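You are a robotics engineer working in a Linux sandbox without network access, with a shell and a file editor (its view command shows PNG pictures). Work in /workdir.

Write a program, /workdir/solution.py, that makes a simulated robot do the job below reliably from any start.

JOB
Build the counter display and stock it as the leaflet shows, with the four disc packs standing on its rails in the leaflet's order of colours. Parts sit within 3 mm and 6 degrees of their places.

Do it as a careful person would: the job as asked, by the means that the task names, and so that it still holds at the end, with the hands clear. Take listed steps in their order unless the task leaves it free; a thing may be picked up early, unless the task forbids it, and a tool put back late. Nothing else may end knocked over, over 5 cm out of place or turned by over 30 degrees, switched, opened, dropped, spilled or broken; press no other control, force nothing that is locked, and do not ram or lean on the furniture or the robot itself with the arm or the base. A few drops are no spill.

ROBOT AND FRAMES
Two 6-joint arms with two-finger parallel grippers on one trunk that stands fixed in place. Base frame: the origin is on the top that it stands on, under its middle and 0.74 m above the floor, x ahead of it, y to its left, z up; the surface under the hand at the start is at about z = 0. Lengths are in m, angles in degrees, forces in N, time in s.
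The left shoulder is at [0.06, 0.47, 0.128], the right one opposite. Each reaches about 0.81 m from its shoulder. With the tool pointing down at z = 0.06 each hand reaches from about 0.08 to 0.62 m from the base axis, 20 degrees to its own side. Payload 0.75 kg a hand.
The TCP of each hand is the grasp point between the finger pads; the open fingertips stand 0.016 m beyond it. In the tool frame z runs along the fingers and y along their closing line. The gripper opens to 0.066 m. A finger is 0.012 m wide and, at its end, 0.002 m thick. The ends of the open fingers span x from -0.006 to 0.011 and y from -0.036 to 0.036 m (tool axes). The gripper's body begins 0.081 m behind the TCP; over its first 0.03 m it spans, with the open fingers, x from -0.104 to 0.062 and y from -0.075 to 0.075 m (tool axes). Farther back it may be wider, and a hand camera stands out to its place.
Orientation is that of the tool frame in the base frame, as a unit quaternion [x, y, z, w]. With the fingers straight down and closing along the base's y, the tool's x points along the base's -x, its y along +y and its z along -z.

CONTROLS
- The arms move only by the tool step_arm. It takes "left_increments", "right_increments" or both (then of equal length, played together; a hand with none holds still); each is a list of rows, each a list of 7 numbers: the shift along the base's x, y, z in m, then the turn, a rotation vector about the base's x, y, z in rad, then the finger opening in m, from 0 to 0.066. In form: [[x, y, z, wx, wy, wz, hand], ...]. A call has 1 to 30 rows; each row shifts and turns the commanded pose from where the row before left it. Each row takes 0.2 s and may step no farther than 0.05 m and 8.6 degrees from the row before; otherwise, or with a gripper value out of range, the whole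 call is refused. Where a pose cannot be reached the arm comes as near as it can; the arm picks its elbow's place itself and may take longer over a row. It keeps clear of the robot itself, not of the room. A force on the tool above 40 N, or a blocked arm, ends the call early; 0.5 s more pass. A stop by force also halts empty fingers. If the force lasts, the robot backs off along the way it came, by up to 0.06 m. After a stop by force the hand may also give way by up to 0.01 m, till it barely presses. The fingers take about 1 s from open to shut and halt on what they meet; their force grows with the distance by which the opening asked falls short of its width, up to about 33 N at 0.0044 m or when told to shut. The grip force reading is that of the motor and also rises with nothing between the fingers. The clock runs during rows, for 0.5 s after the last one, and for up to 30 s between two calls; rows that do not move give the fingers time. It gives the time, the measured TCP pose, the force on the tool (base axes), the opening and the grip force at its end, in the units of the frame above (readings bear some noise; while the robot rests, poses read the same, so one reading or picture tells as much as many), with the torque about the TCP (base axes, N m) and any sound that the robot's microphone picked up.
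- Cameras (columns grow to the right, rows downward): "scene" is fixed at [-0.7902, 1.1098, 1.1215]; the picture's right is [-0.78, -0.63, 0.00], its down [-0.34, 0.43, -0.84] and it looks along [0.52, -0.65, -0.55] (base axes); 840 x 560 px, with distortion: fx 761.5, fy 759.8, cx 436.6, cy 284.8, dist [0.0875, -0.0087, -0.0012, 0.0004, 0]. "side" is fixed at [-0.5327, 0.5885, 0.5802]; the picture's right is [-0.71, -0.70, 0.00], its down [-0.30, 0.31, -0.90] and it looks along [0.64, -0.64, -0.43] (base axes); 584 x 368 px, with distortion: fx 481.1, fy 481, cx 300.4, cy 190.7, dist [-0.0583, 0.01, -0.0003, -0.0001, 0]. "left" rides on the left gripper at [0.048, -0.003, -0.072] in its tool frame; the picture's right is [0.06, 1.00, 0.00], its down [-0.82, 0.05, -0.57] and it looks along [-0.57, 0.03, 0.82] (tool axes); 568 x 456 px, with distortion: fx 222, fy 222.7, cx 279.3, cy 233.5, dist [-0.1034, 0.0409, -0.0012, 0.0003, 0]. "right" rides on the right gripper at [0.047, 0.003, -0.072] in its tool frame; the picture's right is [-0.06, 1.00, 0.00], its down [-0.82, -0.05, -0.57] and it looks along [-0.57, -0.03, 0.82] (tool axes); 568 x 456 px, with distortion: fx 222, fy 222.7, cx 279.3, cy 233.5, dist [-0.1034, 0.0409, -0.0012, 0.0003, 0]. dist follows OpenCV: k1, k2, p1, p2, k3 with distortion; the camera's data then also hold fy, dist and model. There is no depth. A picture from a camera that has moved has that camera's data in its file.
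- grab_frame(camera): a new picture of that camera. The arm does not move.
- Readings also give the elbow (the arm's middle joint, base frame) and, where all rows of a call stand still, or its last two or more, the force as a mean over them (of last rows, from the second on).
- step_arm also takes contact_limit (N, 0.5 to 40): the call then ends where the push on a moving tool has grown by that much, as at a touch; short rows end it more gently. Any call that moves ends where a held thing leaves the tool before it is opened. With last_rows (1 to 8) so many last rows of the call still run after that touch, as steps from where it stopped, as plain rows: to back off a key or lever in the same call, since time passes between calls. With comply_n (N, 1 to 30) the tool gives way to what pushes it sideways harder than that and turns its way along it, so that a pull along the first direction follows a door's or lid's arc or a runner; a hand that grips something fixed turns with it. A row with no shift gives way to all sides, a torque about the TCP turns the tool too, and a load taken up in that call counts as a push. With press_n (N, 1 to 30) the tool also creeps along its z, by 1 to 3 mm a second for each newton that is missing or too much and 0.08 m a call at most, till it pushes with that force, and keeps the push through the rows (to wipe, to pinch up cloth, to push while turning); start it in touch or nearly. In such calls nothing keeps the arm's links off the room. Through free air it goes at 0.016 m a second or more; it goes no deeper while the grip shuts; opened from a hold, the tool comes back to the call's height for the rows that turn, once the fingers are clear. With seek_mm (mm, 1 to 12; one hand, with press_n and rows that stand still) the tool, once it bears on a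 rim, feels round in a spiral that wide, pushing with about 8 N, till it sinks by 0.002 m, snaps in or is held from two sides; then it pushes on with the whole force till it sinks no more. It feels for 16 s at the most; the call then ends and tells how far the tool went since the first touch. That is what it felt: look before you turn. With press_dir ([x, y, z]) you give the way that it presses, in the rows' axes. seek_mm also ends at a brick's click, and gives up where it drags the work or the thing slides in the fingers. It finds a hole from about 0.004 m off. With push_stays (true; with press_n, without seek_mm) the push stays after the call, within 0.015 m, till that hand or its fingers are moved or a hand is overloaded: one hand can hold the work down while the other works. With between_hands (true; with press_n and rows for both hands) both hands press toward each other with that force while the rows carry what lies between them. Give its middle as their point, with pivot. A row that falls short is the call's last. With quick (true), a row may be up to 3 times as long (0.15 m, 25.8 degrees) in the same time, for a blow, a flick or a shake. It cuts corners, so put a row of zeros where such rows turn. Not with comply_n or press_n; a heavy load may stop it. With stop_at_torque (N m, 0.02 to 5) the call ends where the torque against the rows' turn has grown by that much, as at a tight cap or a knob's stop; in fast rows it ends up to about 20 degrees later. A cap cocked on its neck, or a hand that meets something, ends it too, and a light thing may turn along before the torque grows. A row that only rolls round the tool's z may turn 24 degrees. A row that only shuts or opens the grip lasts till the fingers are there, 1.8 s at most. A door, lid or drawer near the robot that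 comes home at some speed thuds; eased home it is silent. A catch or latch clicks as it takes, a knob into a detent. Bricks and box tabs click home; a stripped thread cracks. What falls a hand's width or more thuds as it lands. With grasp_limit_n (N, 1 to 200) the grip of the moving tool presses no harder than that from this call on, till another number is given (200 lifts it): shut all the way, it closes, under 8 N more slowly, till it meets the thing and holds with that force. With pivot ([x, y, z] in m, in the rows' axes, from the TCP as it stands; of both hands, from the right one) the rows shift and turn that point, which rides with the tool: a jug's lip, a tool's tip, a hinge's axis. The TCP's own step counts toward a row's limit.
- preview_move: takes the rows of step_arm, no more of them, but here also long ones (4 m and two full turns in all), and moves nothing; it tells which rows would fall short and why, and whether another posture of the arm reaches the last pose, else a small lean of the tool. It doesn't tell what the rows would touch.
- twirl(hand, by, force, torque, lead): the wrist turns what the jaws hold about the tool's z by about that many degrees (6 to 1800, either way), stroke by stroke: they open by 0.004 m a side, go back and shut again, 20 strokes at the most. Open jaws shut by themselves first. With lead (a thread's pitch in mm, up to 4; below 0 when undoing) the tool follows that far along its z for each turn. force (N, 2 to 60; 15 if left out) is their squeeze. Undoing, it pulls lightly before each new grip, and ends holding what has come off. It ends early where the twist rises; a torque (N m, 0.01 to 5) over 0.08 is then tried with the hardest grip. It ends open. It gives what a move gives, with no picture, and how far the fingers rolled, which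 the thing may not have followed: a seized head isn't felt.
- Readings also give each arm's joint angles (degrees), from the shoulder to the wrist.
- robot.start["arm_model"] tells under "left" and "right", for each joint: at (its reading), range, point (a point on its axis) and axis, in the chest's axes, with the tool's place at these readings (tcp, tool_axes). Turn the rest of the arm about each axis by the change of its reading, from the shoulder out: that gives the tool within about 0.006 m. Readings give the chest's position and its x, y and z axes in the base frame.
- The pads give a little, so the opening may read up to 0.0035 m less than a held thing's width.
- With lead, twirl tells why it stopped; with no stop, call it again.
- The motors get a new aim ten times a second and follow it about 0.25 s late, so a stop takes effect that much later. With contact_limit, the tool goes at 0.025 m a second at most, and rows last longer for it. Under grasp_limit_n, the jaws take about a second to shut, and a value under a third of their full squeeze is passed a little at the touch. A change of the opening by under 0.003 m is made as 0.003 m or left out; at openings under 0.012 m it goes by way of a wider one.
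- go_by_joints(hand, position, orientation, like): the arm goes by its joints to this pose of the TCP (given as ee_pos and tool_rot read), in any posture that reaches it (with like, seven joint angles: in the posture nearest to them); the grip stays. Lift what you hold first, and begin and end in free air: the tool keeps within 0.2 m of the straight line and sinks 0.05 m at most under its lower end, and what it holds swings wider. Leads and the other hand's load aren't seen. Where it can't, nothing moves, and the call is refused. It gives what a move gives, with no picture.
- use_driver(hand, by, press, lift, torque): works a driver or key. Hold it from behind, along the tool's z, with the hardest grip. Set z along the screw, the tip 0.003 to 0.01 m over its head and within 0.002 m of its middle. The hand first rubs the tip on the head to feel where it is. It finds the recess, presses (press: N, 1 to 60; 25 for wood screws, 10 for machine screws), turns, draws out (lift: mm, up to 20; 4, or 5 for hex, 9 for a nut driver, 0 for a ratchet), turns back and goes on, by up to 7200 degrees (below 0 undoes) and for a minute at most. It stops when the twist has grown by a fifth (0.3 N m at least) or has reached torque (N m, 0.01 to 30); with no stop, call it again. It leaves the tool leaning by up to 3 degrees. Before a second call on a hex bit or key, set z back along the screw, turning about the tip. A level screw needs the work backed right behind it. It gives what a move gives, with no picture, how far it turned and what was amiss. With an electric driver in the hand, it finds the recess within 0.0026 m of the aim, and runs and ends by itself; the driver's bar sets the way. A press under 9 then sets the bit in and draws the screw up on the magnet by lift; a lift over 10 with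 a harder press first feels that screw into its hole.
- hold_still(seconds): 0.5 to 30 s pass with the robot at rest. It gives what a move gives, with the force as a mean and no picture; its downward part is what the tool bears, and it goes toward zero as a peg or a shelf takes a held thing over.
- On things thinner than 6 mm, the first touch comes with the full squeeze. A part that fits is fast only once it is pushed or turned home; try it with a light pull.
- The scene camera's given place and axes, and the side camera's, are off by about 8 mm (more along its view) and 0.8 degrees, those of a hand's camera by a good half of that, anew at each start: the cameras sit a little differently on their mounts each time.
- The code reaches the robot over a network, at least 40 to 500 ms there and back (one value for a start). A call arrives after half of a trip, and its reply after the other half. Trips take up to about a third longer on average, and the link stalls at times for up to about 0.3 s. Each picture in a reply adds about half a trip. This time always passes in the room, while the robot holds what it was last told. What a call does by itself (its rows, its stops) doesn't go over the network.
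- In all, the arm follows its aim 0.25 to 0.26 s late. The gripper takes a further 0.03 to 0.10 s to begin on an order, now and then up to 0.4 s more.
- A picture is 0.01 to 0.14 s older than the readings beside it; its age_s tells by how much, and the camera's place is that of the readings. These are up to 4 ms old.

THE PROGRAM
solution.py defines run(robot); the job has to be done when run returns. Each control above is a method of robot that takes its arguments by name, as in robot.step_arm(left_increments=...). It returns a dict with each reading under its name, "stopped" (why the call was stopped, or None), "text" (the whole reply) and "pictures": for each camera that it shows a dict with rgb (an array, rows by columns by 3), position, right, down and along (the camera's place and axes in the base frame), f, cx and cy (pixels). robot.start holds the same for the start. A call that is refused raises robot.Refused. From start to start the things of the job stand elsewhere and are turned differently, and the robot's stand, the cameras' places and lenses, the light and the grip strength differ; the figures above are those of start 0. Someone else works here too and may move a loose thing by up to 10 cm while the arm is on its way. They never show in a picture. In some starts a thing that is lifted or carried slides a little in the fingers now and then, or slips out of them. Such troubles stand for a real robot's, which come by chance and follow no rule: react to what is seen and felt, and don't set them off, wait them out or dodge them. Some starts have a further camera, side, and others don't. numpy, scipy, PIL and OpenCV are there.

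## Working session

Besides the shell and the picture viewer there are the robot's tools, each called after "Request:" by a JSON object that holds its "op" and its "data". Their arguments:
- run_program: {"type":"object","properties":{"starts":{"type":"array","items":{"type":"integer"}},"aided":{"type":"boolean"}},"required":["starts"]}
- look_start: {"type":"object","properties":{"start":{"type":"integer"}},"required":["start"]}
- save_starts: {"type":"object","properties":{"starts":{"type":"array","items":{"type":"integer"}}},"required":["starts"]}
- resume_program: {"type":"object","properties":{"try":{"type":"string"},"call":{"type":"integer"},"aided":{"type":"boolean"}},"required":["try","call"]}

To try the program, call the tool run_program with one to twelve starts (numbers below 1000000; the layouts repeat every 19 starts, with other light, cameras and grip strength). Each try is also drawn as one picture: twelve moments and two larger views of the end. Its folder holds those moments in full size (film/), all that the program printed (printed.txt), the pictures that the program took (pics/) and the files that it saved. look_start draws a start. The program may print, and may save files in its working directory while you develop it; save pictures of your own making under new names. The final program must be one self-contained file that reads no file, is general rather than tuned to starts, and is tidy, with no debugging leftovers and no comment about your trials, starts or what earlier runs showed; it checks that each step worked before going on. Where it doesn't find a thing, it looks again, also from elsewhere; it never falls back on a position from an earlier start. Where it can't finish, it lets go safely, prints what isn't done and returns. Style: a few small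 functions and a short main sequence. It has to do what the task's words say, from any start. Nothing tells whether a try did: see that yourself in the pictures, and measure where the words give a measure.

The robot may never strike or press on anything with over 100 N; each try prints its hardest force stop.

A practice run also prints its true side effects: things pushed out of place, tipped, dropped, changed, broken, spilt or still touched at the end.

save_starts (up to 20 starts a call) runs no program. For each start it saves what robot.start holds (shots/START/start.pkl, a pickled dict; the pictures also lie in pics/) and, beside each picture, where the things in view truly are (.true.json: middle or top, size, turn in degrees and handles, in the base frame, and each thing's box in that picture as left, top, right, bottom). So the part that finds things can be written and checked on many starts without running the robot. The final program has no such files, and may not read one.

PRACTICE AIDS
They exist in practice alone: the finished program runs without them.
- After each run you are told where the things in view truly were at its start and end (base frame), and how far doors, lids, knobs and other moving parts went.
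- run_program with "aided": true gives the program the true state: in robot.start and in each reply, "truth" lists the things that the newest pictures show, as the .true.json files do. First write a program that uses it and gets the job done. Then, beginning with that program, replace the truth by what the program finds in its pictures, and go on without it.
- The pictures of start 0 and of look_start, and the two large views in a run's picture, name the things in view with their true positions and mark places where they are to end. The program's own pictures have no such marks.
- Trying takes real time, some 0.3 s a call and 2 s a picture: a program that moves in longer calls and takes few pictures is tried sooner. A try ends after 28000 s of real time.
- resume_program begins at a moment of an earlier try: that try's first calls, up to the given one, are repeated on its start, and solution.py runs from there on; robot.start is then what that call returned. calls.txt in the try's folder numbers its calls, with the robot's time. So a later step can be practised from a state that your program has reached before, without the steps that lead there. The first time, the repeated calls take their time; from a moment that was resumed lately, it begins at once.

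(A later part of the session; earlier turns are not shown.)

Request:
{"op": "run_program", "data": {"starts": [3,0]}}

```text
start 3: the program ran to its end; ended at 258 s after 99 calls; force stops 0; side effects: di side1 is still touched; picture: runs/012_start3/film.png
truly, at the start (base frame, m): display base middle [0.279, 0.02, 0.011], turned -87.0 degrees; display side middle [0.377, 0.349, 0.069], turned -112.0 degrees; display side middle [0.357, 0.299, 0.069], turned -112.0 degrees; price tag middle [0.332, 0.252, 0.025], turned -112.0 degrees; header sign middle [0.218, 0.317, 0.035], turned -79.0 degrees; beaded rail middle [0.202, -0.274, 0.019], turned -99.0 degrees; beaded rail middle [0.253, -0.282, 0.019], turned -99.0 degrees; disc pack middle [0.265, -0.454, 0.035], turned 14.0 degrees; disc pack middle [0.419, -0.071, 0.035], turned -156.0 degrees; disc pack middle [0.435, -0.38, 0.035], turned -19.0 degrees; disc pack middle [0.132, -0.017, 0.035], turned -140.0 degrees; pack rest middle [0.37, -0.245, 0.007], turned -90.0 degrees; leaflet middle [0.566, 0.034, 0.133], turned -87.0 degrees; rail rest middle [0.227, -0.278, 0.011], turned -99.0 degrees; parts rack middle [0.352, 0.3, 0.01], turned -112.0 degrees; sign rest middle [0.218, 0.317, 0.008], turned -79.0 degrees
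truly, at the end (base frame, m): display base middle [0.279, 0.02, 0.011], turned -87.0 degrees; display side middle [0.377, 0.35, 0.069], turned -112.0 degrees; display side middle [0.281, 0.117, 0.093], turned -86.0 degrees; price tag middle [0.332, 0.253, 0.025], turned -112.0 degrees; header sign middle [0.218, 0.317, 0.035], turned -79.0 degrees; beaded rail middle [0.202, -0.274, 0.019], turned -99.0 degrees; beaded rail middle [0.253, -0.282, 0.019], turned -99.0 degrees; disc pack middle [0.265, -0.454, 0.035], turned 14.0 degrees; disc pack middle [0.419, -0.071, 0.035], turned -156.0 degrees; disc pack middle [0.435, -0.38, 0.035], turned -19.0 degrees; disc pack middle [0.132, -0.017, 0.035], turned -140.0 degrees; parts rack middle [0.352, 0.301, 0.01], turned -112.0 degrees; sign rest middle [0.218, 0.317, 0.008], turned -79.0 degrees; leaflet middle [0.566, 0.034, 0.133], turned -87.0 degrees; pack rest middle [0.37, -0.245, 0.007], turned -90.0 degrees; rail rest middle [0.227, -0.278, 0.011], turned -99.0 degrees
   calibration [0.88 0.9  0.85 0.87 0.82 0.85 0.88 0.92 0.93 0.92 0.85 0.93 0.89 0.89] [0.8 0.7 0.5 0.6 0.4 0.3 0.9 0.5 0.5 0.4 0.4 0.3 0.4 0.2]
   found plan walnut 0.83 0.42 [ 0.506 -0.123  0.06 ]
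   found rack beech 0.77 0.45 [0.348 0.299 0.01 ]
   found sign rest beech 0.73 0.31 [0.214 0.316 0.007]
   found rail rest walnut 0.75 0.68 [ 0.223 -0.28   0.011]
   found pack rest beech 0.83 0.61 [ 0.366 -0.247  0.006]
   found pack pink 0.85 0.65 [ 0.261 -0.456  0.035]
   found pack yellow 0.88 0.62 [ 0.43  -0.383  0.035]
   found pack green 0.87 0.82 [ 0.129 -0.019  0.035]
   found pack white 0.88 0.75 [ 0.416 -0.073  0.035]
   order ('pink', 'white', 'yellow', 'green') 2.986111111111111
CHECKPOINT 79 stock
29.927495385
side  0.78 left 0.88 tilt 10 elbow 117 left 0.88 tilt 10 elbow 94  24 16
   pick side 0.72 [-0.   0.1  0.3 -0.1  0.4  0.5]
      settle [-0.5 -2.3  1.1  0.2  0.3  0. ]
      settle [-0.8 -0.1 -1.6  0.1 -0.2  0. ]
      settle [ 0.4  1.2  0.9 -0.1  0.1 -0.1]
      settle [-0.4  0.2 -1.2 -0.1 -0.2  0.2]
      at [-0.7  0.7  1.  -0.5  0.  -0.3]
      shut [ 0.   0.2  1.2 -0.2  0.1 -0.8] 0.008
   measure 0.87 0.84 [ 0.3  0.1 -0.7  0.1 -0.1  0.3] [ 0.1 -0.1 -0.6 -0.1 -0.1  0.2]
CHECKPOINT 93 hover
      settle [-0.4 -2.4  1.1  0.1  0.2 -0.1]
      settle [-0.7  0.6  1.2 -0.2 -0.1  0.3]
      settle [ 1.1  1.  -0.7  0.1  0.2 -0.2]
      settle [ 0.  -0.6 -0.5  0.1 -0.1  0. ]
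   measure 0.87 0.83 [-0.2  0.4  0.8  0.   0.   0. ] [-0.3  0.   0.1 -0.1  0.   0. ]

start 0: the program ran to its end; ended at 445 s after 146 calls; force stops 0; side effects: di side1 is still touched; picture: runs/012_start0/film.png
truly, at the start (base frame, m): display base middle [0.238, 0.05, 0.011], turned -8.0 degrees; display side middle [0.351, 0.307, 0.069], turned -78.0 degrees; display side middle [0.363, 0.254, 0.069], turned -78.0 degrees; price tag middle [0.369, 0.202, 0.025], turned -78.0 degrees; header sign middle [0.215, 0.281, 0.035], turned -114.0 degrees; beaded rail middle [0.216, -0.246, 0.019], turned -86.0 degrees; beaded rail middle [0.268, -0.243, 0.019], turned -86.0 degrees; disc pack middle [0.269, -0.428, 0.035], turned -85.0 degrees; disc pack middle [0.04, -0.27, 0.035], turned 2.0 degrees; disc pack middle [0.1, -0.127, 0.035], turned -86.0 degrees; disc pack middle [0.425, -0.46, 0.035], turned -72.0 degrees; leaflet middle [0.569, -0.002, 0.133], turned -90.0 degrees; rail rest middle [0.241, -0.244, 0.011], turned -86.0 degrees; pack rest middle [0.37, -0.245, 0.007], turned -90.0 degrees; parts rack middle [0.358, 0.252, 0.01], turned -78.0 degrees; sign rest middle [0.215, 0.281, 0.008], turned -114.0 degrees
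truly, at the end (base frame, m): display base middle [0.238, 0.05, 0.011], turned -8.0 degrees; display side middle [0.351, 0.308, 0.069], turned -78.0 degrees; display side middle [0.144, 0.069, 0.092], turned -8.0 degrees; price tag middle [0.369, 0.202, 0.025], turned -78.0 degrees; header sign middle [0.215, 0.281, 0.035], turned -114.0 degrees; beaded rail middle [0.216, -0.246, 0.019], turned -86.0 degrees; beaded rail middle [0.268, -0.243, 0.019], turned -86.0 degrees; disc pack middle [0.269, -0.428, 0.035], turned -85.0 degrees; disc pack middle [0.04, -0.27, 0.035], turned 2.0 degrees; disc pack middle [0.1, -0.127, 0.035], turned -86.0 degrees; disc pack middle [0.425, -0.46, 0.035], turned -72.0 degrees; sign rest middle [0.215, 0.281, 0.008], turned -114.0 degrees; parts rack middle [0.358, 0.253, 0.01], turned -78.0 degrees; leaflet middle [0.569, -0.002, 0.133], turned -90.0 degrees; rail rest middle [0.241, -0.244, 0.011], turned -86.0 degrees; pack rest middle [0.37, -0.245, 0.007], turned -90.0 degrees
   calibration [0.82 0.81 0.86 0.87 0.88 0.87 0.85 0.82 0.87 0.9  0.85 0.85 0.86 0.84] [0.3 1.1 0.5 0.6 0.4 0.5 0.3 0.3 0.5 0.6 0.3 0.6 0.5 0.5]
   found plan walnut 0.81 0.39 [ 0.502 -0.149  0.061]
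   found rack beech 0.77 0.52 [0.355 0.256 0.01 ]
   found sign rest beech 0.81 0.39 [0.212 0.284 0.008]
   found rail rest walnut 0.71 0.66 [ 0.24  -0.241  0.011]
   found pack rest beech 0.76 0.59 [ 0.368 -0.241  0.006]
   found pack pink 0.87 0.65 [ 0.267 -0.425  0.035]
   found pack yellow 0.89 0.75 [ 0.098 -0.125  0.035]
   found pack green 0.81 0.48 [ 0.425 -0.456  0.035]
   found pack white 0.48 0.58 [ 0.033 -0.268  0.035]
   found pack white 0.88 0.61 [ 0.038 -0.267  0.035]
   order ('pink', 'white', 'yellow', 'green') 3.0
CHECKPOINT 125 stock
41.419385715
side  0.31 left 0.87 tilt 20 elbow 114 left 0.35 tilt 20 elbow 68  40 7
   pick side 0.77 [ 0.5 -0.4  0.5 -0.1  0.  -0.1]
      settle [ 0.5  1.9  2.  -0.3  0.  -0. ]
      settle [-1.6 -2.2  1.6  0.4 -0.   0.1]
      settle [-0.7 -0.2 -2.3 -0.   0.1 -0.2]
      settle [-0.2  0.4  0.1 -0.3 -0.1 -0.2]
      at [ 0.9  0.2  3.   0.1 -0.2  0.2]
      shut [ 1.   0.   3.2  0.1 -0.2  0.2] 0.0078
   measure 0.91 0.84 [ 0.8  1.9 -0.4  0.   0.6 -1.2] [ 1.4 -0.4  0.1 -0.  -0.1  0. ]
CHECKPOINT 140 hover
      settle [ 1.  -1.   3.7  0.2  0.4  0. ]
      settle [-1.8 -1.3  1.2  0.1 -0.   0. ]
      settle [-0.   1.4 -1.   0.   0.1  0. ]
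      settle [-0.9  1.1  0.1  0.   0.1  0. ]
   measure 0.85 0.84 [ 0.1 -0.3  0.5 -0.1 -0.2  0.1] [-0.4  0.2  0.2  0.1  0.1  0.1]
```

```bash
cd /workdir && ls runs/012_start0/my && python -c "
import cv2,glob,numpy as np
f=sorted(glob.glob('runs/012_start0/my/*.jpg')); g=sorted(glob.glob('runs/012_start3/my/*.jpg'))
a=[cv2.imread(x) for x in (f[0],g[0])]
cv2.imwrite('v/a.png',np.vstack([np.hstack(a),cv2.imread(f[2]),cv2.imread(g[2])]))"
```

```text
001_side.jpg
002_base.jpg
003_side.jpg
004_base.jpg
005_side.jpg
```

View /workdir/v/a.png

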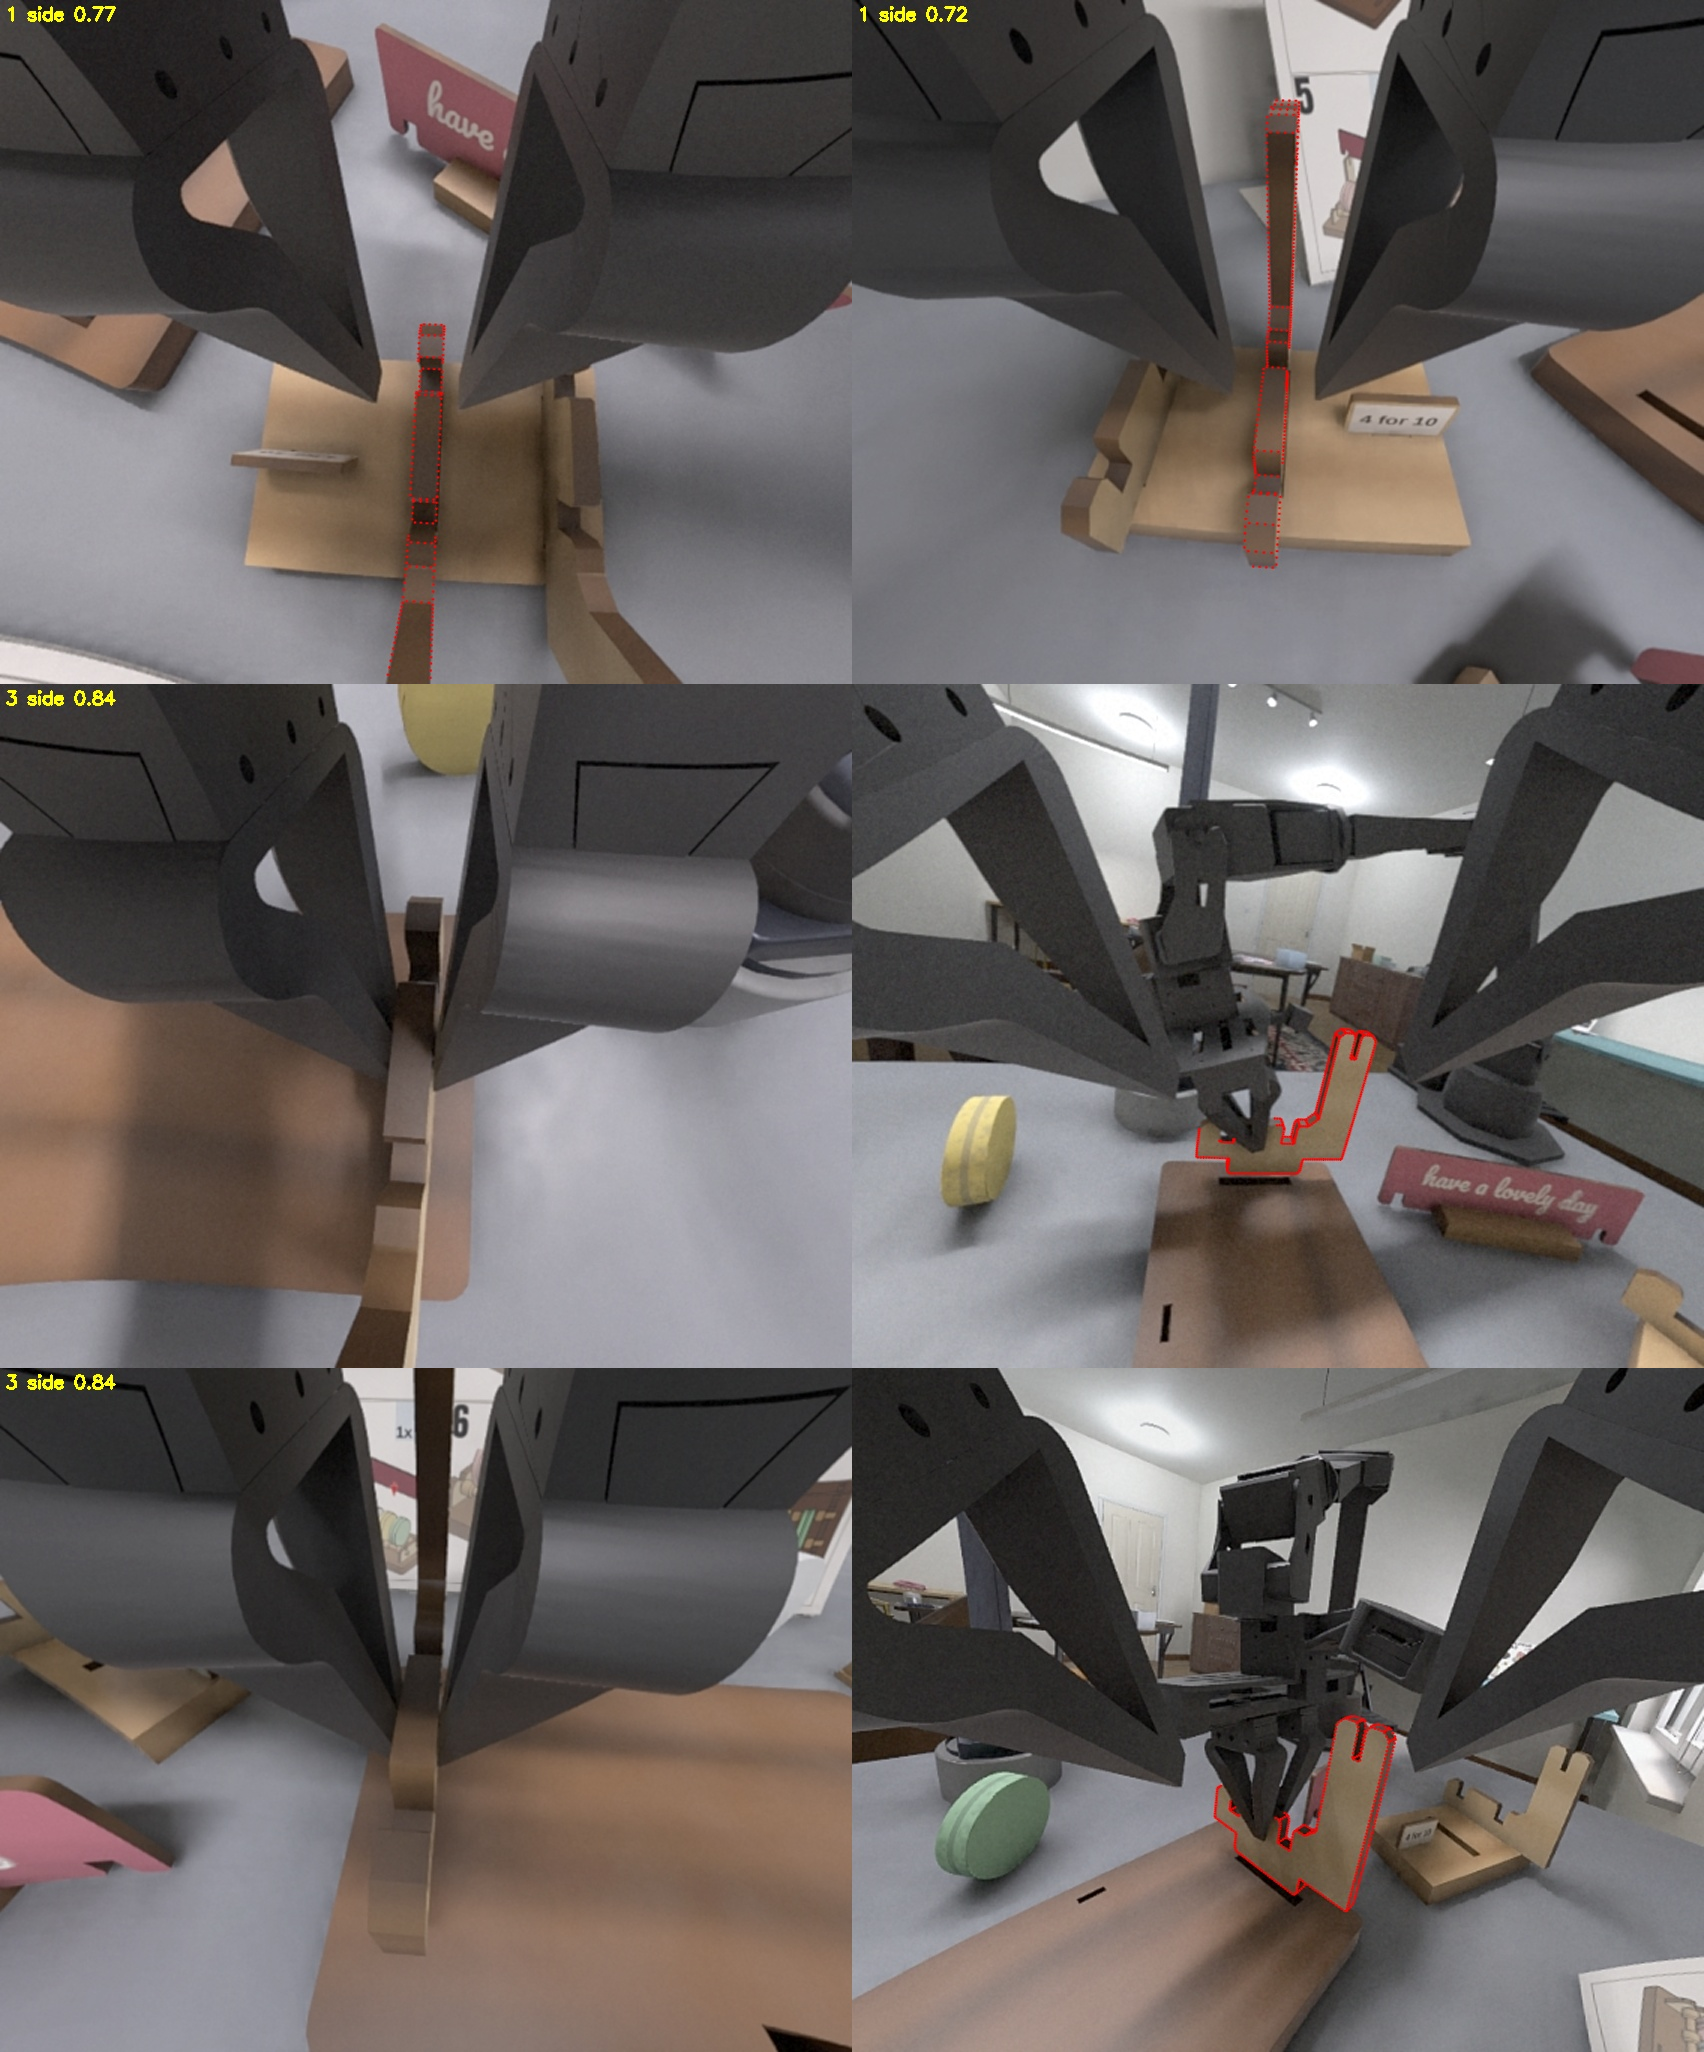

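```bash
cd /workdir && ls && ls src dev && wc -l src/*.py && cat src/a_geom.py src/b_parts.py
```

```text
dev
pics
runs
shots
solution.py
src
start0
v
dev:
__pycache__
build.sh
dv.py
fake.py
geo.py
jl.py
main.py
maps.py
mont.py
plot.py
rec.py
rect.py
runner.py
rv.py
sv.py
t1.py
t10.py
t11.py
t12.py
t13.py
t2.py
t3.py
t4.py
t5.py
t6.py
t7.py
t8.py
t9.py
tri.py
up.py
xlib.py
zoom.py

src:
a_geom.py
b_parts.py
c_vision.py
d_kin.py
e_arm.py
f_calib.py
g_find.py
h_plan.py
i_bench.py
j_handle.py
  168 src/a_geom.py
   52 src/b_parts.py
  151 src/c_vision.py
   55 src/d_kin.py
  178 src/e_arm.py
   46 src/f_calib.py
  160 src/g_find.py
  113 src/h_plan.py
  153 src/i_bench.py
   44 src/j_handle.py
 1120 total
"""Builds the counter display and stocks it with the four disc packs."""
import functools
import itertools
import math

import cv2
import numpy as np
from scipy.optimize import least_squares
from scipy.spatial import ConvexHull
from scipy.spatial.transform import Rotation

MM = 0.001
DEG = math.pi / 180
RANDOM = np.random.default_rng(0)


class Trouble(Exception):
    """A step did not work."""


# ---------------------------------------------------------------- poses

def pose(rotation=np.eye(3), place=(0, 0, 0)):
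    T = np.eye(4)
    T[:3, :3], T[:3, 3] = rotation, place
    return T


def shift(x=0, y=0, z=0):
    """A shift in millimetres."""
    return pose(place=np.array([x, y, z]) * MM)


def turn(axis, degrees):
    i, j = {"x": (1, 2), "y": (2, 0), "z": (0, 1)}[axis]
    T = np.eye(4)
    T[i, i] = T[j, j] = math.cos(degrees * DEG)
    T[j, i] = math.sin(degrees * DEG)
    T[i, j] = -T[j, i]
    return T


def inv(T):
    return pose(T[:3, :3].T, -T[:3, :3].T @ T[:3, 3])


def carry(T, points):
    return points @ T[:3, :3].T + T[:3, 3]


def nudge(v):
    """The pose of a shift and a rotation vector."""
    return pose(Rotation.from_rotvec(v[3:]).as_matrix(), v[:3])


def offset(T):
    return np.r_[T[:3, 3], Rotation.from_matrix(T[:3, :3]).as_rotvec()]


def spread(*sizes):
    """Uncertainties along and about x, y and z, given in millimetres and degrees."""
    return np.array(sizes) * ([MM] * 3 + [DEG] * 3)


def unit(v):
    return v / np.maximum(np.linalg.norm(v, axis=-1, keepdims=True), 1e-12)


def heading(T):
    return math.atan2(T[1, 0], T[0, 0]) / DEG


# ---------------------------------------------------------------- shapes

class Prism:
    """An anticlockwise outline with clockwise holes (mm), drawn out along the third of `axes`."""

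    def __init__(self, axes, low, high, *loops):
        self.axes = ["xyz".index(a) for a in axes]
        self.low, self.high = low * MM, high * MM
        self.loops = [np.array(loop, float) * MM for loop in loops]
        self.a = np.vstack(self.loops)
        self.b = np.vstack([np.roll(loop, -1, 0) for loop in self.loops])

    def edges(self):
        """Each edge's ends, the normals of its two faces, and whether it only parts facets of a curve."""
        back = np.argsort(self.axes)
        for loop in self.loops:
            ahead = np.roll(loop, -1, 0)
            normals = np.c_[unit(ahead - loop)[:, ::-1] * [1, -1], np.zeros(len(loop))]
            for a, b, n, before in zip(loop, ahead, normals, np.roll(normals, 1, 0)):
                for z, up in ((self.low, -1.0), (self.high, 1.0)):
                    yield np.array([[*a, z], [*b, z], n, [0, 0, up]])[:, back], False
                yield np.array([[*a, self.low], [*a, self.high], n, before])[:, back], n @ before > 0.85

    def inside(self, flat):
        x, y = flat[:, :1], flat[:, 1:2]
        (ax, ay), (bx, by) = self.a.T, self.b.T
        crossed = ((ay > y) != (by > y)) & (x < ax + (y - ay) * (bx - ax) / (by - ay + 1e-15))
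        return crossed.sum(1) % 2 == 1

    def hides(self, points, eye):
        """Whether the line of sight to each point passes through the prism."""
        p, d = points[:, self.axes], (eye - points)[:, self.axes] + 1e-12
        box = np.array([[*self.a.min(0), self.low], [*self.a.max(0), self.high]])
        t = (box[:, None] - p) / d
        t0, t1 = np.maximum(t.min(0).max(1), 0), np.minimum(t.max(0).min(1), 1)
        hidden = t0 < t1
        start = (p + t0[:, None] * d)[hidden, :2] + 1e-7 * unit(d[hidden, :2])
        run = ((t1 - t0)[:, None] * d)[hidden, None, :2]
        side, to = self.b - self.a, self.a - start[:, None]
        cross = lambda u, v: u[..., 0] * v[..., 1] - u[..., 1] * v[..., 0]
        det = cross(run, side) + 1e-18
        along, across = cross(to, side) / det, cross(to, run) / det
        cut = ((along > 0) & (along < 1) & (across >= 0) & (across <= 1)).any(1)
        hidden[hidden] = cut | self.inside(start)
        return hidden

    def distance(self, points):
        p = points[:, self.axes]
        side, to = self.b - self.a, p[:, None, :2] - self.a
        t = np.clip((to * side).sum(2) / (side * side).sum(1), 0, 1)
        flat = np.linalg.norm(to - t[..., None] * side, axis=2).min(1) * np.where(self.inside(p), -1, 1)
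        deep = np.maximum(self.low - p[:, 2], p[:, 2] - self.high)
        return np.hypot(np.maximum(flat, 0), np.maximum(deep, 0)) + np.minimum(np.maximum(flat, deep), 0)


class Shape:
    """Prisms of one colour, with points spaced along their edges."""

    def __init__(self, colour, *prisms, step=2.0):
        self.colour, self.prisms = colour, prisms
        rows = []
        for prism in prisms:
            for (a, b, n1, n2), curved in prism.edges():
                count = max(1, round(np.linalg.norm(b - a) / (step * MM)))
                rows += [[*(a + (b - a) * (i + 0.5) / count), *unit(b - a), *n1, *n2, curved] for i in range(count)]
        rows = np.array(rows)
        rows = rows[self.distance(rows[:, :3] + 0.2 * MM * (rows[:, 6:9] + rows[:, 9:12])) > 0]
        self.points, self.along, self.n1, self.n2 = np.split(rows[:, :12], 4, 1)
        self.curved = rows[:, 12] > 0
        corners = np.array([edge[0] for prism in prisms for edge, _ in prism.edges()])
        self.low, self.high = corners.min(0), corners.max(0)

    def distance(self, points):
        return np.min([prism.distance(points) for prism in self.prisms], 0)

    def hides(self, points, eye):
        return np.any([prism.hides(points, eye) for prism in self.prisms], 0)


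def box(x0, x1, y0, y1):
    return [(x0, y0), (x1, y0), (x1, y1), (x0, y1)]


def arc(x, y, radius, start=0, end=360, step=15):
    return [(x + radius * math.cos(a * DEG), y + radius * math.sin(a * DEG)) for a in np.arange(start, end, step)]


def notch(middle, width, top, bottom):
    """A notch with a flared mouth in an upper edge that runs from right to left."""
    right = [(width / 2 + 1.5, top), (width / 2, top - 3), (width / 2, bottom)]
    return [(middle + x, y) for x, y in right] + [(middle - x, y) for x, y in right[::-1]]


def hole(x, y, width, length):
    return box(x - width / 2, x + width / 2, y - length / 2, y + length / 2)[::-1]


def slab(axes, low, high, x0, x1, y0, y1, *holes):
    return Prism(axes, low, high, box(x0, x1, y0, y1), *holes)


def mirrored(half):
    """A symmetrical outline from its right half, given from the bottom up."""
    return half + [(-x, y) for x, y in half[::-1]]


# Parts have x along the display's length, y toward its back and z up. The base and the rack have
# their origin on their top, and the sides and the tag have theirs where the tab begins.
BASE = Shape("walnut", Prism(
    "xyz", -22, 0,
    arc(112, 62, 8, 0, 91, 22.5) + arc(-112, 62, 8, 90, 181, 22.5)
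    + arc(-112, -67, 8, 180, 271, 22.5) + arc(112, -67, 8, 270, 361, 22.5),
    hole(-97, 0, 9.6, 60.6), hole(97, 0, 9.6, 60.6), hole(0, -61.7, 16.6, 4.6)), step=3)
SIDE = Shape("beech", Prism(
    "yzx", -4.5, 4.5,
    [(-55, 0), (-30, 0), (-30, -12), (-28, -15), (28, -15), (30, -12), (30, 0), (65, 0), (65, 108), (61, 112)]
    + notch(50, 4.6, 112, 92) + [(39, 112), (35, 108), (35, 39), (28, 32)]
    + notch(14, 10.6, 32, 15) + notch(-34, 10.6, 32, 15) + [(-49, 32), (-55, 26)]))
RAIL = Shape("beech", Prism("yzx", -110, 110, arc(0, 0, 5, step=20)),
             *[Prism("yzx", 41.5 * i - 6.5, 41.5 * i + 6.5, arc(0, 0, 9, step=20)) for i in range(-2, 3)])
DISC = Shape(None, Prism("yzx", -10, 10, arc(0, 0, 35, step=7.5)))
SIGN = Shape("maroon", Prism("xzy", -2, 2, mirrored(
    [(97 - x, 14 - z) for x, z in notch(0, 9.8, 14, 0)] + [(112.5, 0), (115, 2.5), (115, 57.5), (112.5, 60)])))
TAG = Shape("beech", Prism("xzy", -2, 2, mirrored([(6.5, -15), (8, -12), (8, 0), (22, 0), (22, 26)])), step=1)
RACK = Shape("beech", slab("xyz", -20, 0, -75, 75, -45, 45, hole(-55, 0, 10, 61), hole(0, 0, 10, 61),
                           hole(52, 0, 17, 5)), step=3)
SIGN_REST = Shape("beech", slab("xyz", 0, 16, -60, 60, -25, 25), step=3)
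RAIL_REST = Shape("walnut", slab("xyz", 0, 5, -96, 96, -7, 7), *[
    Prism("yzx", x - 4, x + 4, mirrored([(45, 0), (45, 22), (32, 22), (32, 14), (20, 14), (20, 22)]))
    for x in (-100, 100)], step=3)
PACK_REST = Shape("beech", Prism("yzx", -105, 105, mirrored([(34, 0), (34, 13), (23, 13), (23, 4)])), step=4)
LEAFLET = Shape("white", slab("xzy", 0, 2, -210, 210, 0, 297), step=6)
STRIPES = 151.5 + 15.6 * (np.arange(4) - 1.5)
PLAN = Shape("walnut", slab("xzy", -0.4, -0.3, 106.5, 196.5, 37.5, 92, *[hole(x, 62, 7.5, 26) for x in STRIPES]))
TENT = Shape("white", Prism("yzx", -210, 210, [(3, 0), (195, 0), (147, 259)]), step=50)
MAST = Shape(None, Prism("xyz", 0, 110, arc(0, 0, 53, step=30)),
             Prism("xzy", -30, 30, [(-30, 110), (30, 110), (-20, 480), (80, 560), (80, 750), (-110, 750)]), step=50)
STAND = Shape(None, Prism("xyz", 0, 18, arc(0, 0, 110, 22.5, 380, 45)), Prism("xyz", 18, 165, arc(0, 0, 72, step=30)),
              slab("xyz", 0, 50, -190, 0, -60, 60), step=50)
WALL = Shape(None, slab("xyz", 0, 800, 720, 800, -900, 900), step=500)
LIMB = Shape(None, slab("xyz", -20, 320, -30, 30, -30, 30), step=100)
UPPER_LIMB = Shape(None, slab("xyz", 0, 330, -75, 25, -45, 45), step=100)
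PALM = Shape(None, slab("xyz", -102, -74, -34, 16, -76, 76), slab("xyz", -96, -69, 28, 62, -12, 12),
             slab("xyz", -138, -88, -110, -45, -26, 26), slab("xyz", -215, -102, -40, 28, -30, 30), step=14)
FINGER = Shape(None, *[Prism("yzx", x0, x1, outline) for x0, x1, outline in (
    (-2, 11, [(0, 17), (0.5, 5), (6.5, 5), (2, 17)]), (-9, 14, [(0.5, 5), (2, -12), (14, -12), (6.5, 5)]),
    (-20, 20, [(2, -12), (5, -34), (25, -34), (14, -12)]),
    (-30, 26, [(5, -34), (7, -74), (28, -74), (28, -44), (25, -34)]))], step=8)
```

```bash
cd /workdir && cat src/c_vision.py src/d_kin.py
```

```text
# ---------------------------------------------------------------- pictures

class Thing:
    def __init__(self, name, shape, place, colour=None, carrier=None):
        self.name, self.shape, self.pose = name, shape, place
        self.colour, self.carrier = colour or shape.colour, carrier

    @property
    def middle(self):
        return carry(self.pose, (self.shape.low + self.shape.high) / 2)


@functools.lru_cache
def finger_hulls(millimetres):
    """The planes that bound convex pieces of the two fingers at an opening, in the tool frame."""
    pieces = ([(11.5, -1, 17), (0.5, -1, 16), (11.5, 4, 17), (0.5, 4, 16), (23, 5, -40), (23, 24, -40),
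               (-28, 6, -48), (-28, 24, -48)],
              [(x, y, z) for x, z in ((22, -39), (28, -46), (28, -56), (20, -64), (-28, -46), (-24, -64))
               for y in (5.5, 36)],
              [(x, y, z) for x in (-22, 21) for y in (5.5, 36) for z in (-60, -81)])
    return [ConvexHull((np.array(piece) + [0, millimetres / 2, 0]) * [MM, side * MM, MM]).equations
            for piece in pieces for side in (-1, 1)]


class View:
    """What a hand's camera can see at given joint readings."""

    def __init__(self, arm, joints, opening):
        self.arm, self.joints, self.fingers = arm, joints, finger_hulls(round(opening / MM))
        self.focal, self.centre, self.size, self.lens = arm.optics
        self.place()

    def place(self):
        self.tool = self.arm.model.tool(self.joints)
        self.camera = self.tool @ self.arm.model.mount

    def project(self, points):
        p = carry(inv(self.camera), points)
        x, y = np.moveaxis(p[..., :2] / np.maximum(p[..., 2:], 1e-3), -1, 0).clip(-3, 3)
        k1, k2, p1, p2, _ = self.lens
        r = x * x + y * y
        gain = 1 + k1 * r + k2 * r * r
        bent = np.stack([x * gain + 2 * p1 * x * y + p2 * (r + 2 * x * x),
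                         y * gain + 2 * p2 * x * y + p1 * (r + 2 * y * y)], -1)
        return bent * self.focal + self.centre

    def shows(self, points, things=()):
        """Whether points are in the picture, and hidden neither by the fingers nor by these things."""
        eye, pixels = self.camera[:3, 3], self.project(points)
        seen = ((pixels > 3) & (pixels < self.size - 4)).all(1) & ((points - eye) @ self.camera[:3, 2] > 0.01)
        for planes in self.fingers:
            rate = (points - eye) @ self.tool[:3, :3] @ planes[:, :3].T
            t = -(planes[:, :3] @ self.arm.model.mount[:3, 3] + planes[:, 3]) / (rate + 1e-15)
            seen &= np.where(rate < 0, t, 0).max(1).clip(0) > np.where(rate >= 0, t, 1).min(1).clip(None, 1)
        for thing in things:
            back = inv(thing.pose)
            start, ends = carry(back, eye), carry(back, points[seen])
            if len(ends) and (np.minimum(start, ends.min(0)) < thing.shape.high).all() \
                    and (np.maximum(start, ends.max(0)) > thing.shape.low).all():
                seen[seen] = ~thing.shape.hides(ends, start)
        return seen

    def outline(self, things, others=()):
        """The edge points of these things that the picture shows, and their edges' directions."""
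        rows = []
        for thing in things:
            shape = thing.shape
            sight = unit(carry(inv(thing.pose), self.camera[:3, 3]) - shape.points)
            f1, f2 = (sight * shape.n1).sum(1), (sight * shape.n2).sum(1)
            keep = ((f1 * f2 < 0) | (np.minimum(f1, f2) > 0.12) & ~shape.curved)
            keep &= np.abs((sight * shape.along).sum(1)) < 0.95
            lifted = shape.points + 0.3 * MM * unit(shape.n1 + shape.n2)
            keep[keep] = self.shows(carry(thing.pose, lifted[keep]), [*things, *others])
            rows.append(np.c_[carry(thing.pose, shape.points[keep]), shape.along[keep] @ thing.pose[:3, :3].T])
        return np.split(np.vstack(rows), 2, 1)


class Picture(View):
    def __init__(self, arm, joints, opening, rgb):
        super().__init__(arm, joints, opening)
        self.rgb = rgb.astype(np.float32)

    def sample(self, pixels):
        return cv2.remap(self.rgb, pixels.astype(np.float32), None, cv2.INTER_CUBIC, borderMode=cv2.BORDER_REPLICATE)

    def edges(self, pixels, normals, reach, count=6):
        """Offsets and strengths of the likeliest edges along each normal."""
        steps = np.arange(-reach - 2, reach + 2.01, 0.5)
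        line = pixels[:, None] + steps[:, None] * normals[:, None]
        aside = normals[:, None, ::-1] * [1, -1]
        profile = np.mean([self.sample(line + k * aside) for k in (-1.6, -0.8, 0, 0.8, 1.6)], 0)
        change = profile[:, 3:] - profile[:, :-3]
        grey = change.mean(2, keepdims=True)
        slope = np.linalg.norm(grey + 2 * (change - grey), axis=2)
        left, middle, right = slope[:, :-2], slope[:, 1:-1], slope[:, 2:]
        where = steps[2:-3] + 0.25 + 0.25 * (left - right) / np.minimum(left - 2 * middle + right, -1e-6)
        sharp = np.maximum(middle - cv2.blur(slope, (13, 1))[:, 1:-1] * 0.8, 0) * (middle >= np.maximum(left, right))
        strength = sharp ** 2 / (sharp ** 2 + 30)
        best = np.argsort(-strength, 1)[:, :count]
        return np.take_along_axis(where, best, 1), np.take_along_axis(strength, best, 1)


def doubt(frame, sizes):
    """The covariance of a small motion about the base's origin, from uncertainties in some frame."""
    R, p = frame[:3, :3], frame[:3, 3]
    lever = np.block([[R, np.cross(p, R.T).T], [np.zeros((3, 3)), R]]) * sizes
    return lever @ lever.T


def edge_terms(picture, things, others, most):
    """Edge points in a picture: their pixels, their normals, and how a small motion moves them along these."""
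    points, along = picture.outline(things, others)
    pick = RANDOM.permutation(len(points))[:most]
    points, along = points[pick], along[pick]
    pixels = picture.project(points)
    rates = np.stack([picture.project(points + 1e-5 * e) - pixels for e in np.eye(3)], 2) / 1e-5
    normals = unit(np.einsum("nij,nj->ni", rates, along))[:, ::-1] * [1, -1]
    pull = np.einsum("ni,nij->nj", normals, rates)
    return pixels, normals, np.c_[pull, np.cross(points, pull)]


def align(pictures, things, covariance, others=(), tries=60):
    """The rigid motion that lays these things' edges on those in the pictures, their match, and its covariance."""
    values, vectors = np.linalg.eigh(covariance)
    root = vectors * np.sqrt(values.clip(1e-14))
    state, motion, match, sure = np.zeros(6), np.eye(4), 0.0, covariance
    for scatter, starts, most in ((1.0, tries, 300), (0.3, tries // 2, 450), (0.0, 1, 1500), (0.0, 1, 1500)):
        moved = [Thing(t.name, t.shape, motion @ t.pose) for t in things]
        terms = [(p, *edge_terms(p, moved, others, most // len(pictures))) for p in pictures]
        J = np.vstack([term[3] for term in terms]) @ root
        if len(J) < 12:
            return motion, 0.0, covariance
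        reach = min(3 + 2.5 * scatter * np.percentile(np.linalg.norm(J, axis=1), 90), 60)
        where, strength = np.hstack([p.edges(pixels, normals, reach) for p, pixels, normals, _ in terms if len(pixels)])
        steps = scatter * RANDOM.normal(size=(starts, 6)) * np.linspace(0, 1.5, starts)[:, None] ** 0.5
        share = min(1.0, 60 * len(pictures) / len(J))
        for width in np.geomspace(max(reach / 8, 1.0), 1.0 if scatter else 0.6, 8):
            miss = where - (steps @ J.T)[..., None]
            near = strength * np.exp(-0.5 * (miss / width) ** 2)
            near *= share / (near.sum(2, keepdims=True) + 0.2) / width ** 2
            normal = (J.T * near.sum(2)[:, None]) @ J + np.eye(6)
            steps += np.linalg.solve(normal, ((near * miss).sum(2) @ J - steps - state)[..., None])[..., 0]
        miss = where - (steps @ J.T)[..., None]
        matches = (strength * np.exp(-0.5 * (miss / (1.2 if scatter else 0.8)) ** 2)).max(2).mean(1)
        best = np.argmax(matches - 0.003 * ((steps + state) ** 2).sum(1))
        state, match, sure = state + steps[best], matches[best], root @ np.linalg.inv(normal[best]) @ root.T
        step, middle = root @ steps[best], moved[0].middle
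        motion = pose(place=middle + step[:3] + np.cross(step[3:], middle)) @ nudge(np.r_[0, 0, 0, step[3:]]) \
            @ pose(place=-middle) @ motion
    return motion, match, sure

# ---------------------------------------------------------------- arms

UPPER_ARM, FOREARM, HAND = 305.94, 300.0, 200.0
JOINT_LIMITS = np.array([(-170, 170), (-88, 78), (16, 160), (-170, 170), (8, 122), (-170, 170)])
ERROR_SIZES = np.r_[spread(5, 5, 8, 0.5, 0.5, 0.5), spread(5, 5, 0.3, 0.3, 0.3, 0.3), 2, 1, 1, 3, 2, 1]


def forward(joints):
    """The tool's pose in the shoulder's frame."""
    return (turn("z", joints[0]) @ turn("y", joints[1]) @ shift(z=UPPER_ARM) @ turn("y", joints[2]) @ shift(z=FOREARM)
            @ turn("z", joints[3]) @ turn("y", joints[4]) @ turn("z", joints[5]) @ shift(z=HAND))


def backward(T):
    """The joint angles for a pose in the shoulder's frame; the elbow is straight where it is too far."""
    x, y, z = T[:3, 3] / MM - HAND * T[:3, 2]
    bend = math.acos(min(1, max(-1, (x * x + y * y + z * z - UPPER_ARM ** 2 - FOREARM ** 2) / (2 * UPPER_ARM * FOREARM))))
    lean = math.atan2(math.hypot(x, y), z) - math.atan2(FOREARM * math.sin(bend), UPPER_ARM + FOREARM * math.cos(bend))
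    waist = math.atan2(y, x)
    M = (turn("z", waist / DEG) @ turn("y", (lean + bend) / DEG)).T @ T
    return np.degrees([waist, lean, bend, math.atan2(M[1, 2], M[0, 2]), math.acos(min(1, max(-1, M[2, 2]))),
                       math.atan2(M[2, 1], -M[2, 0])])


def margin(joints):
    return np.minimum(joints - JOINT_LIMITS[:, 0], JOINT_LIMITS[:, 1] - joints).min()


def sag(joints):
    """By how much the aims of the joints must lead them to bear the arm's weight."""
    upper, fore = math.sin(joints[1] * DEG), math.sin((joints[1] + joints[2]) * DEG)
    outward = (turn("z", -joints[0]) @ forward(joints))[0, 2]
    return np.array([0, -0.7 * upper - 0.5 * fore - 0.25 * outward, -0.45 * fore - 0.15 * outward, 0,
                     -0.15 - 0.4 * outward, 0])


def camera_pose(data):
    return pose(Rotation.from_matrix(np.c_[data["right"], data["down"], data["along"]]).as_matrix(), data["position"])


class Model:
    """Where an arm's tool and camera truly are at given joint readings."""

    def __init__(self, shoulder, mount, errors=np.zeros(18)):
        self.mount = mount @ nudge(errors[:6])
        self.stand = shoulder @ nudge(errors[6:12])
        self.zeros = errors[12:]

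    def tool(self, joints):
        return self.stand @ forward(joints + self.zeros)

    def joints(self, tool):
        return backward(inv(self.stand) @ tool) - self.zeros
```

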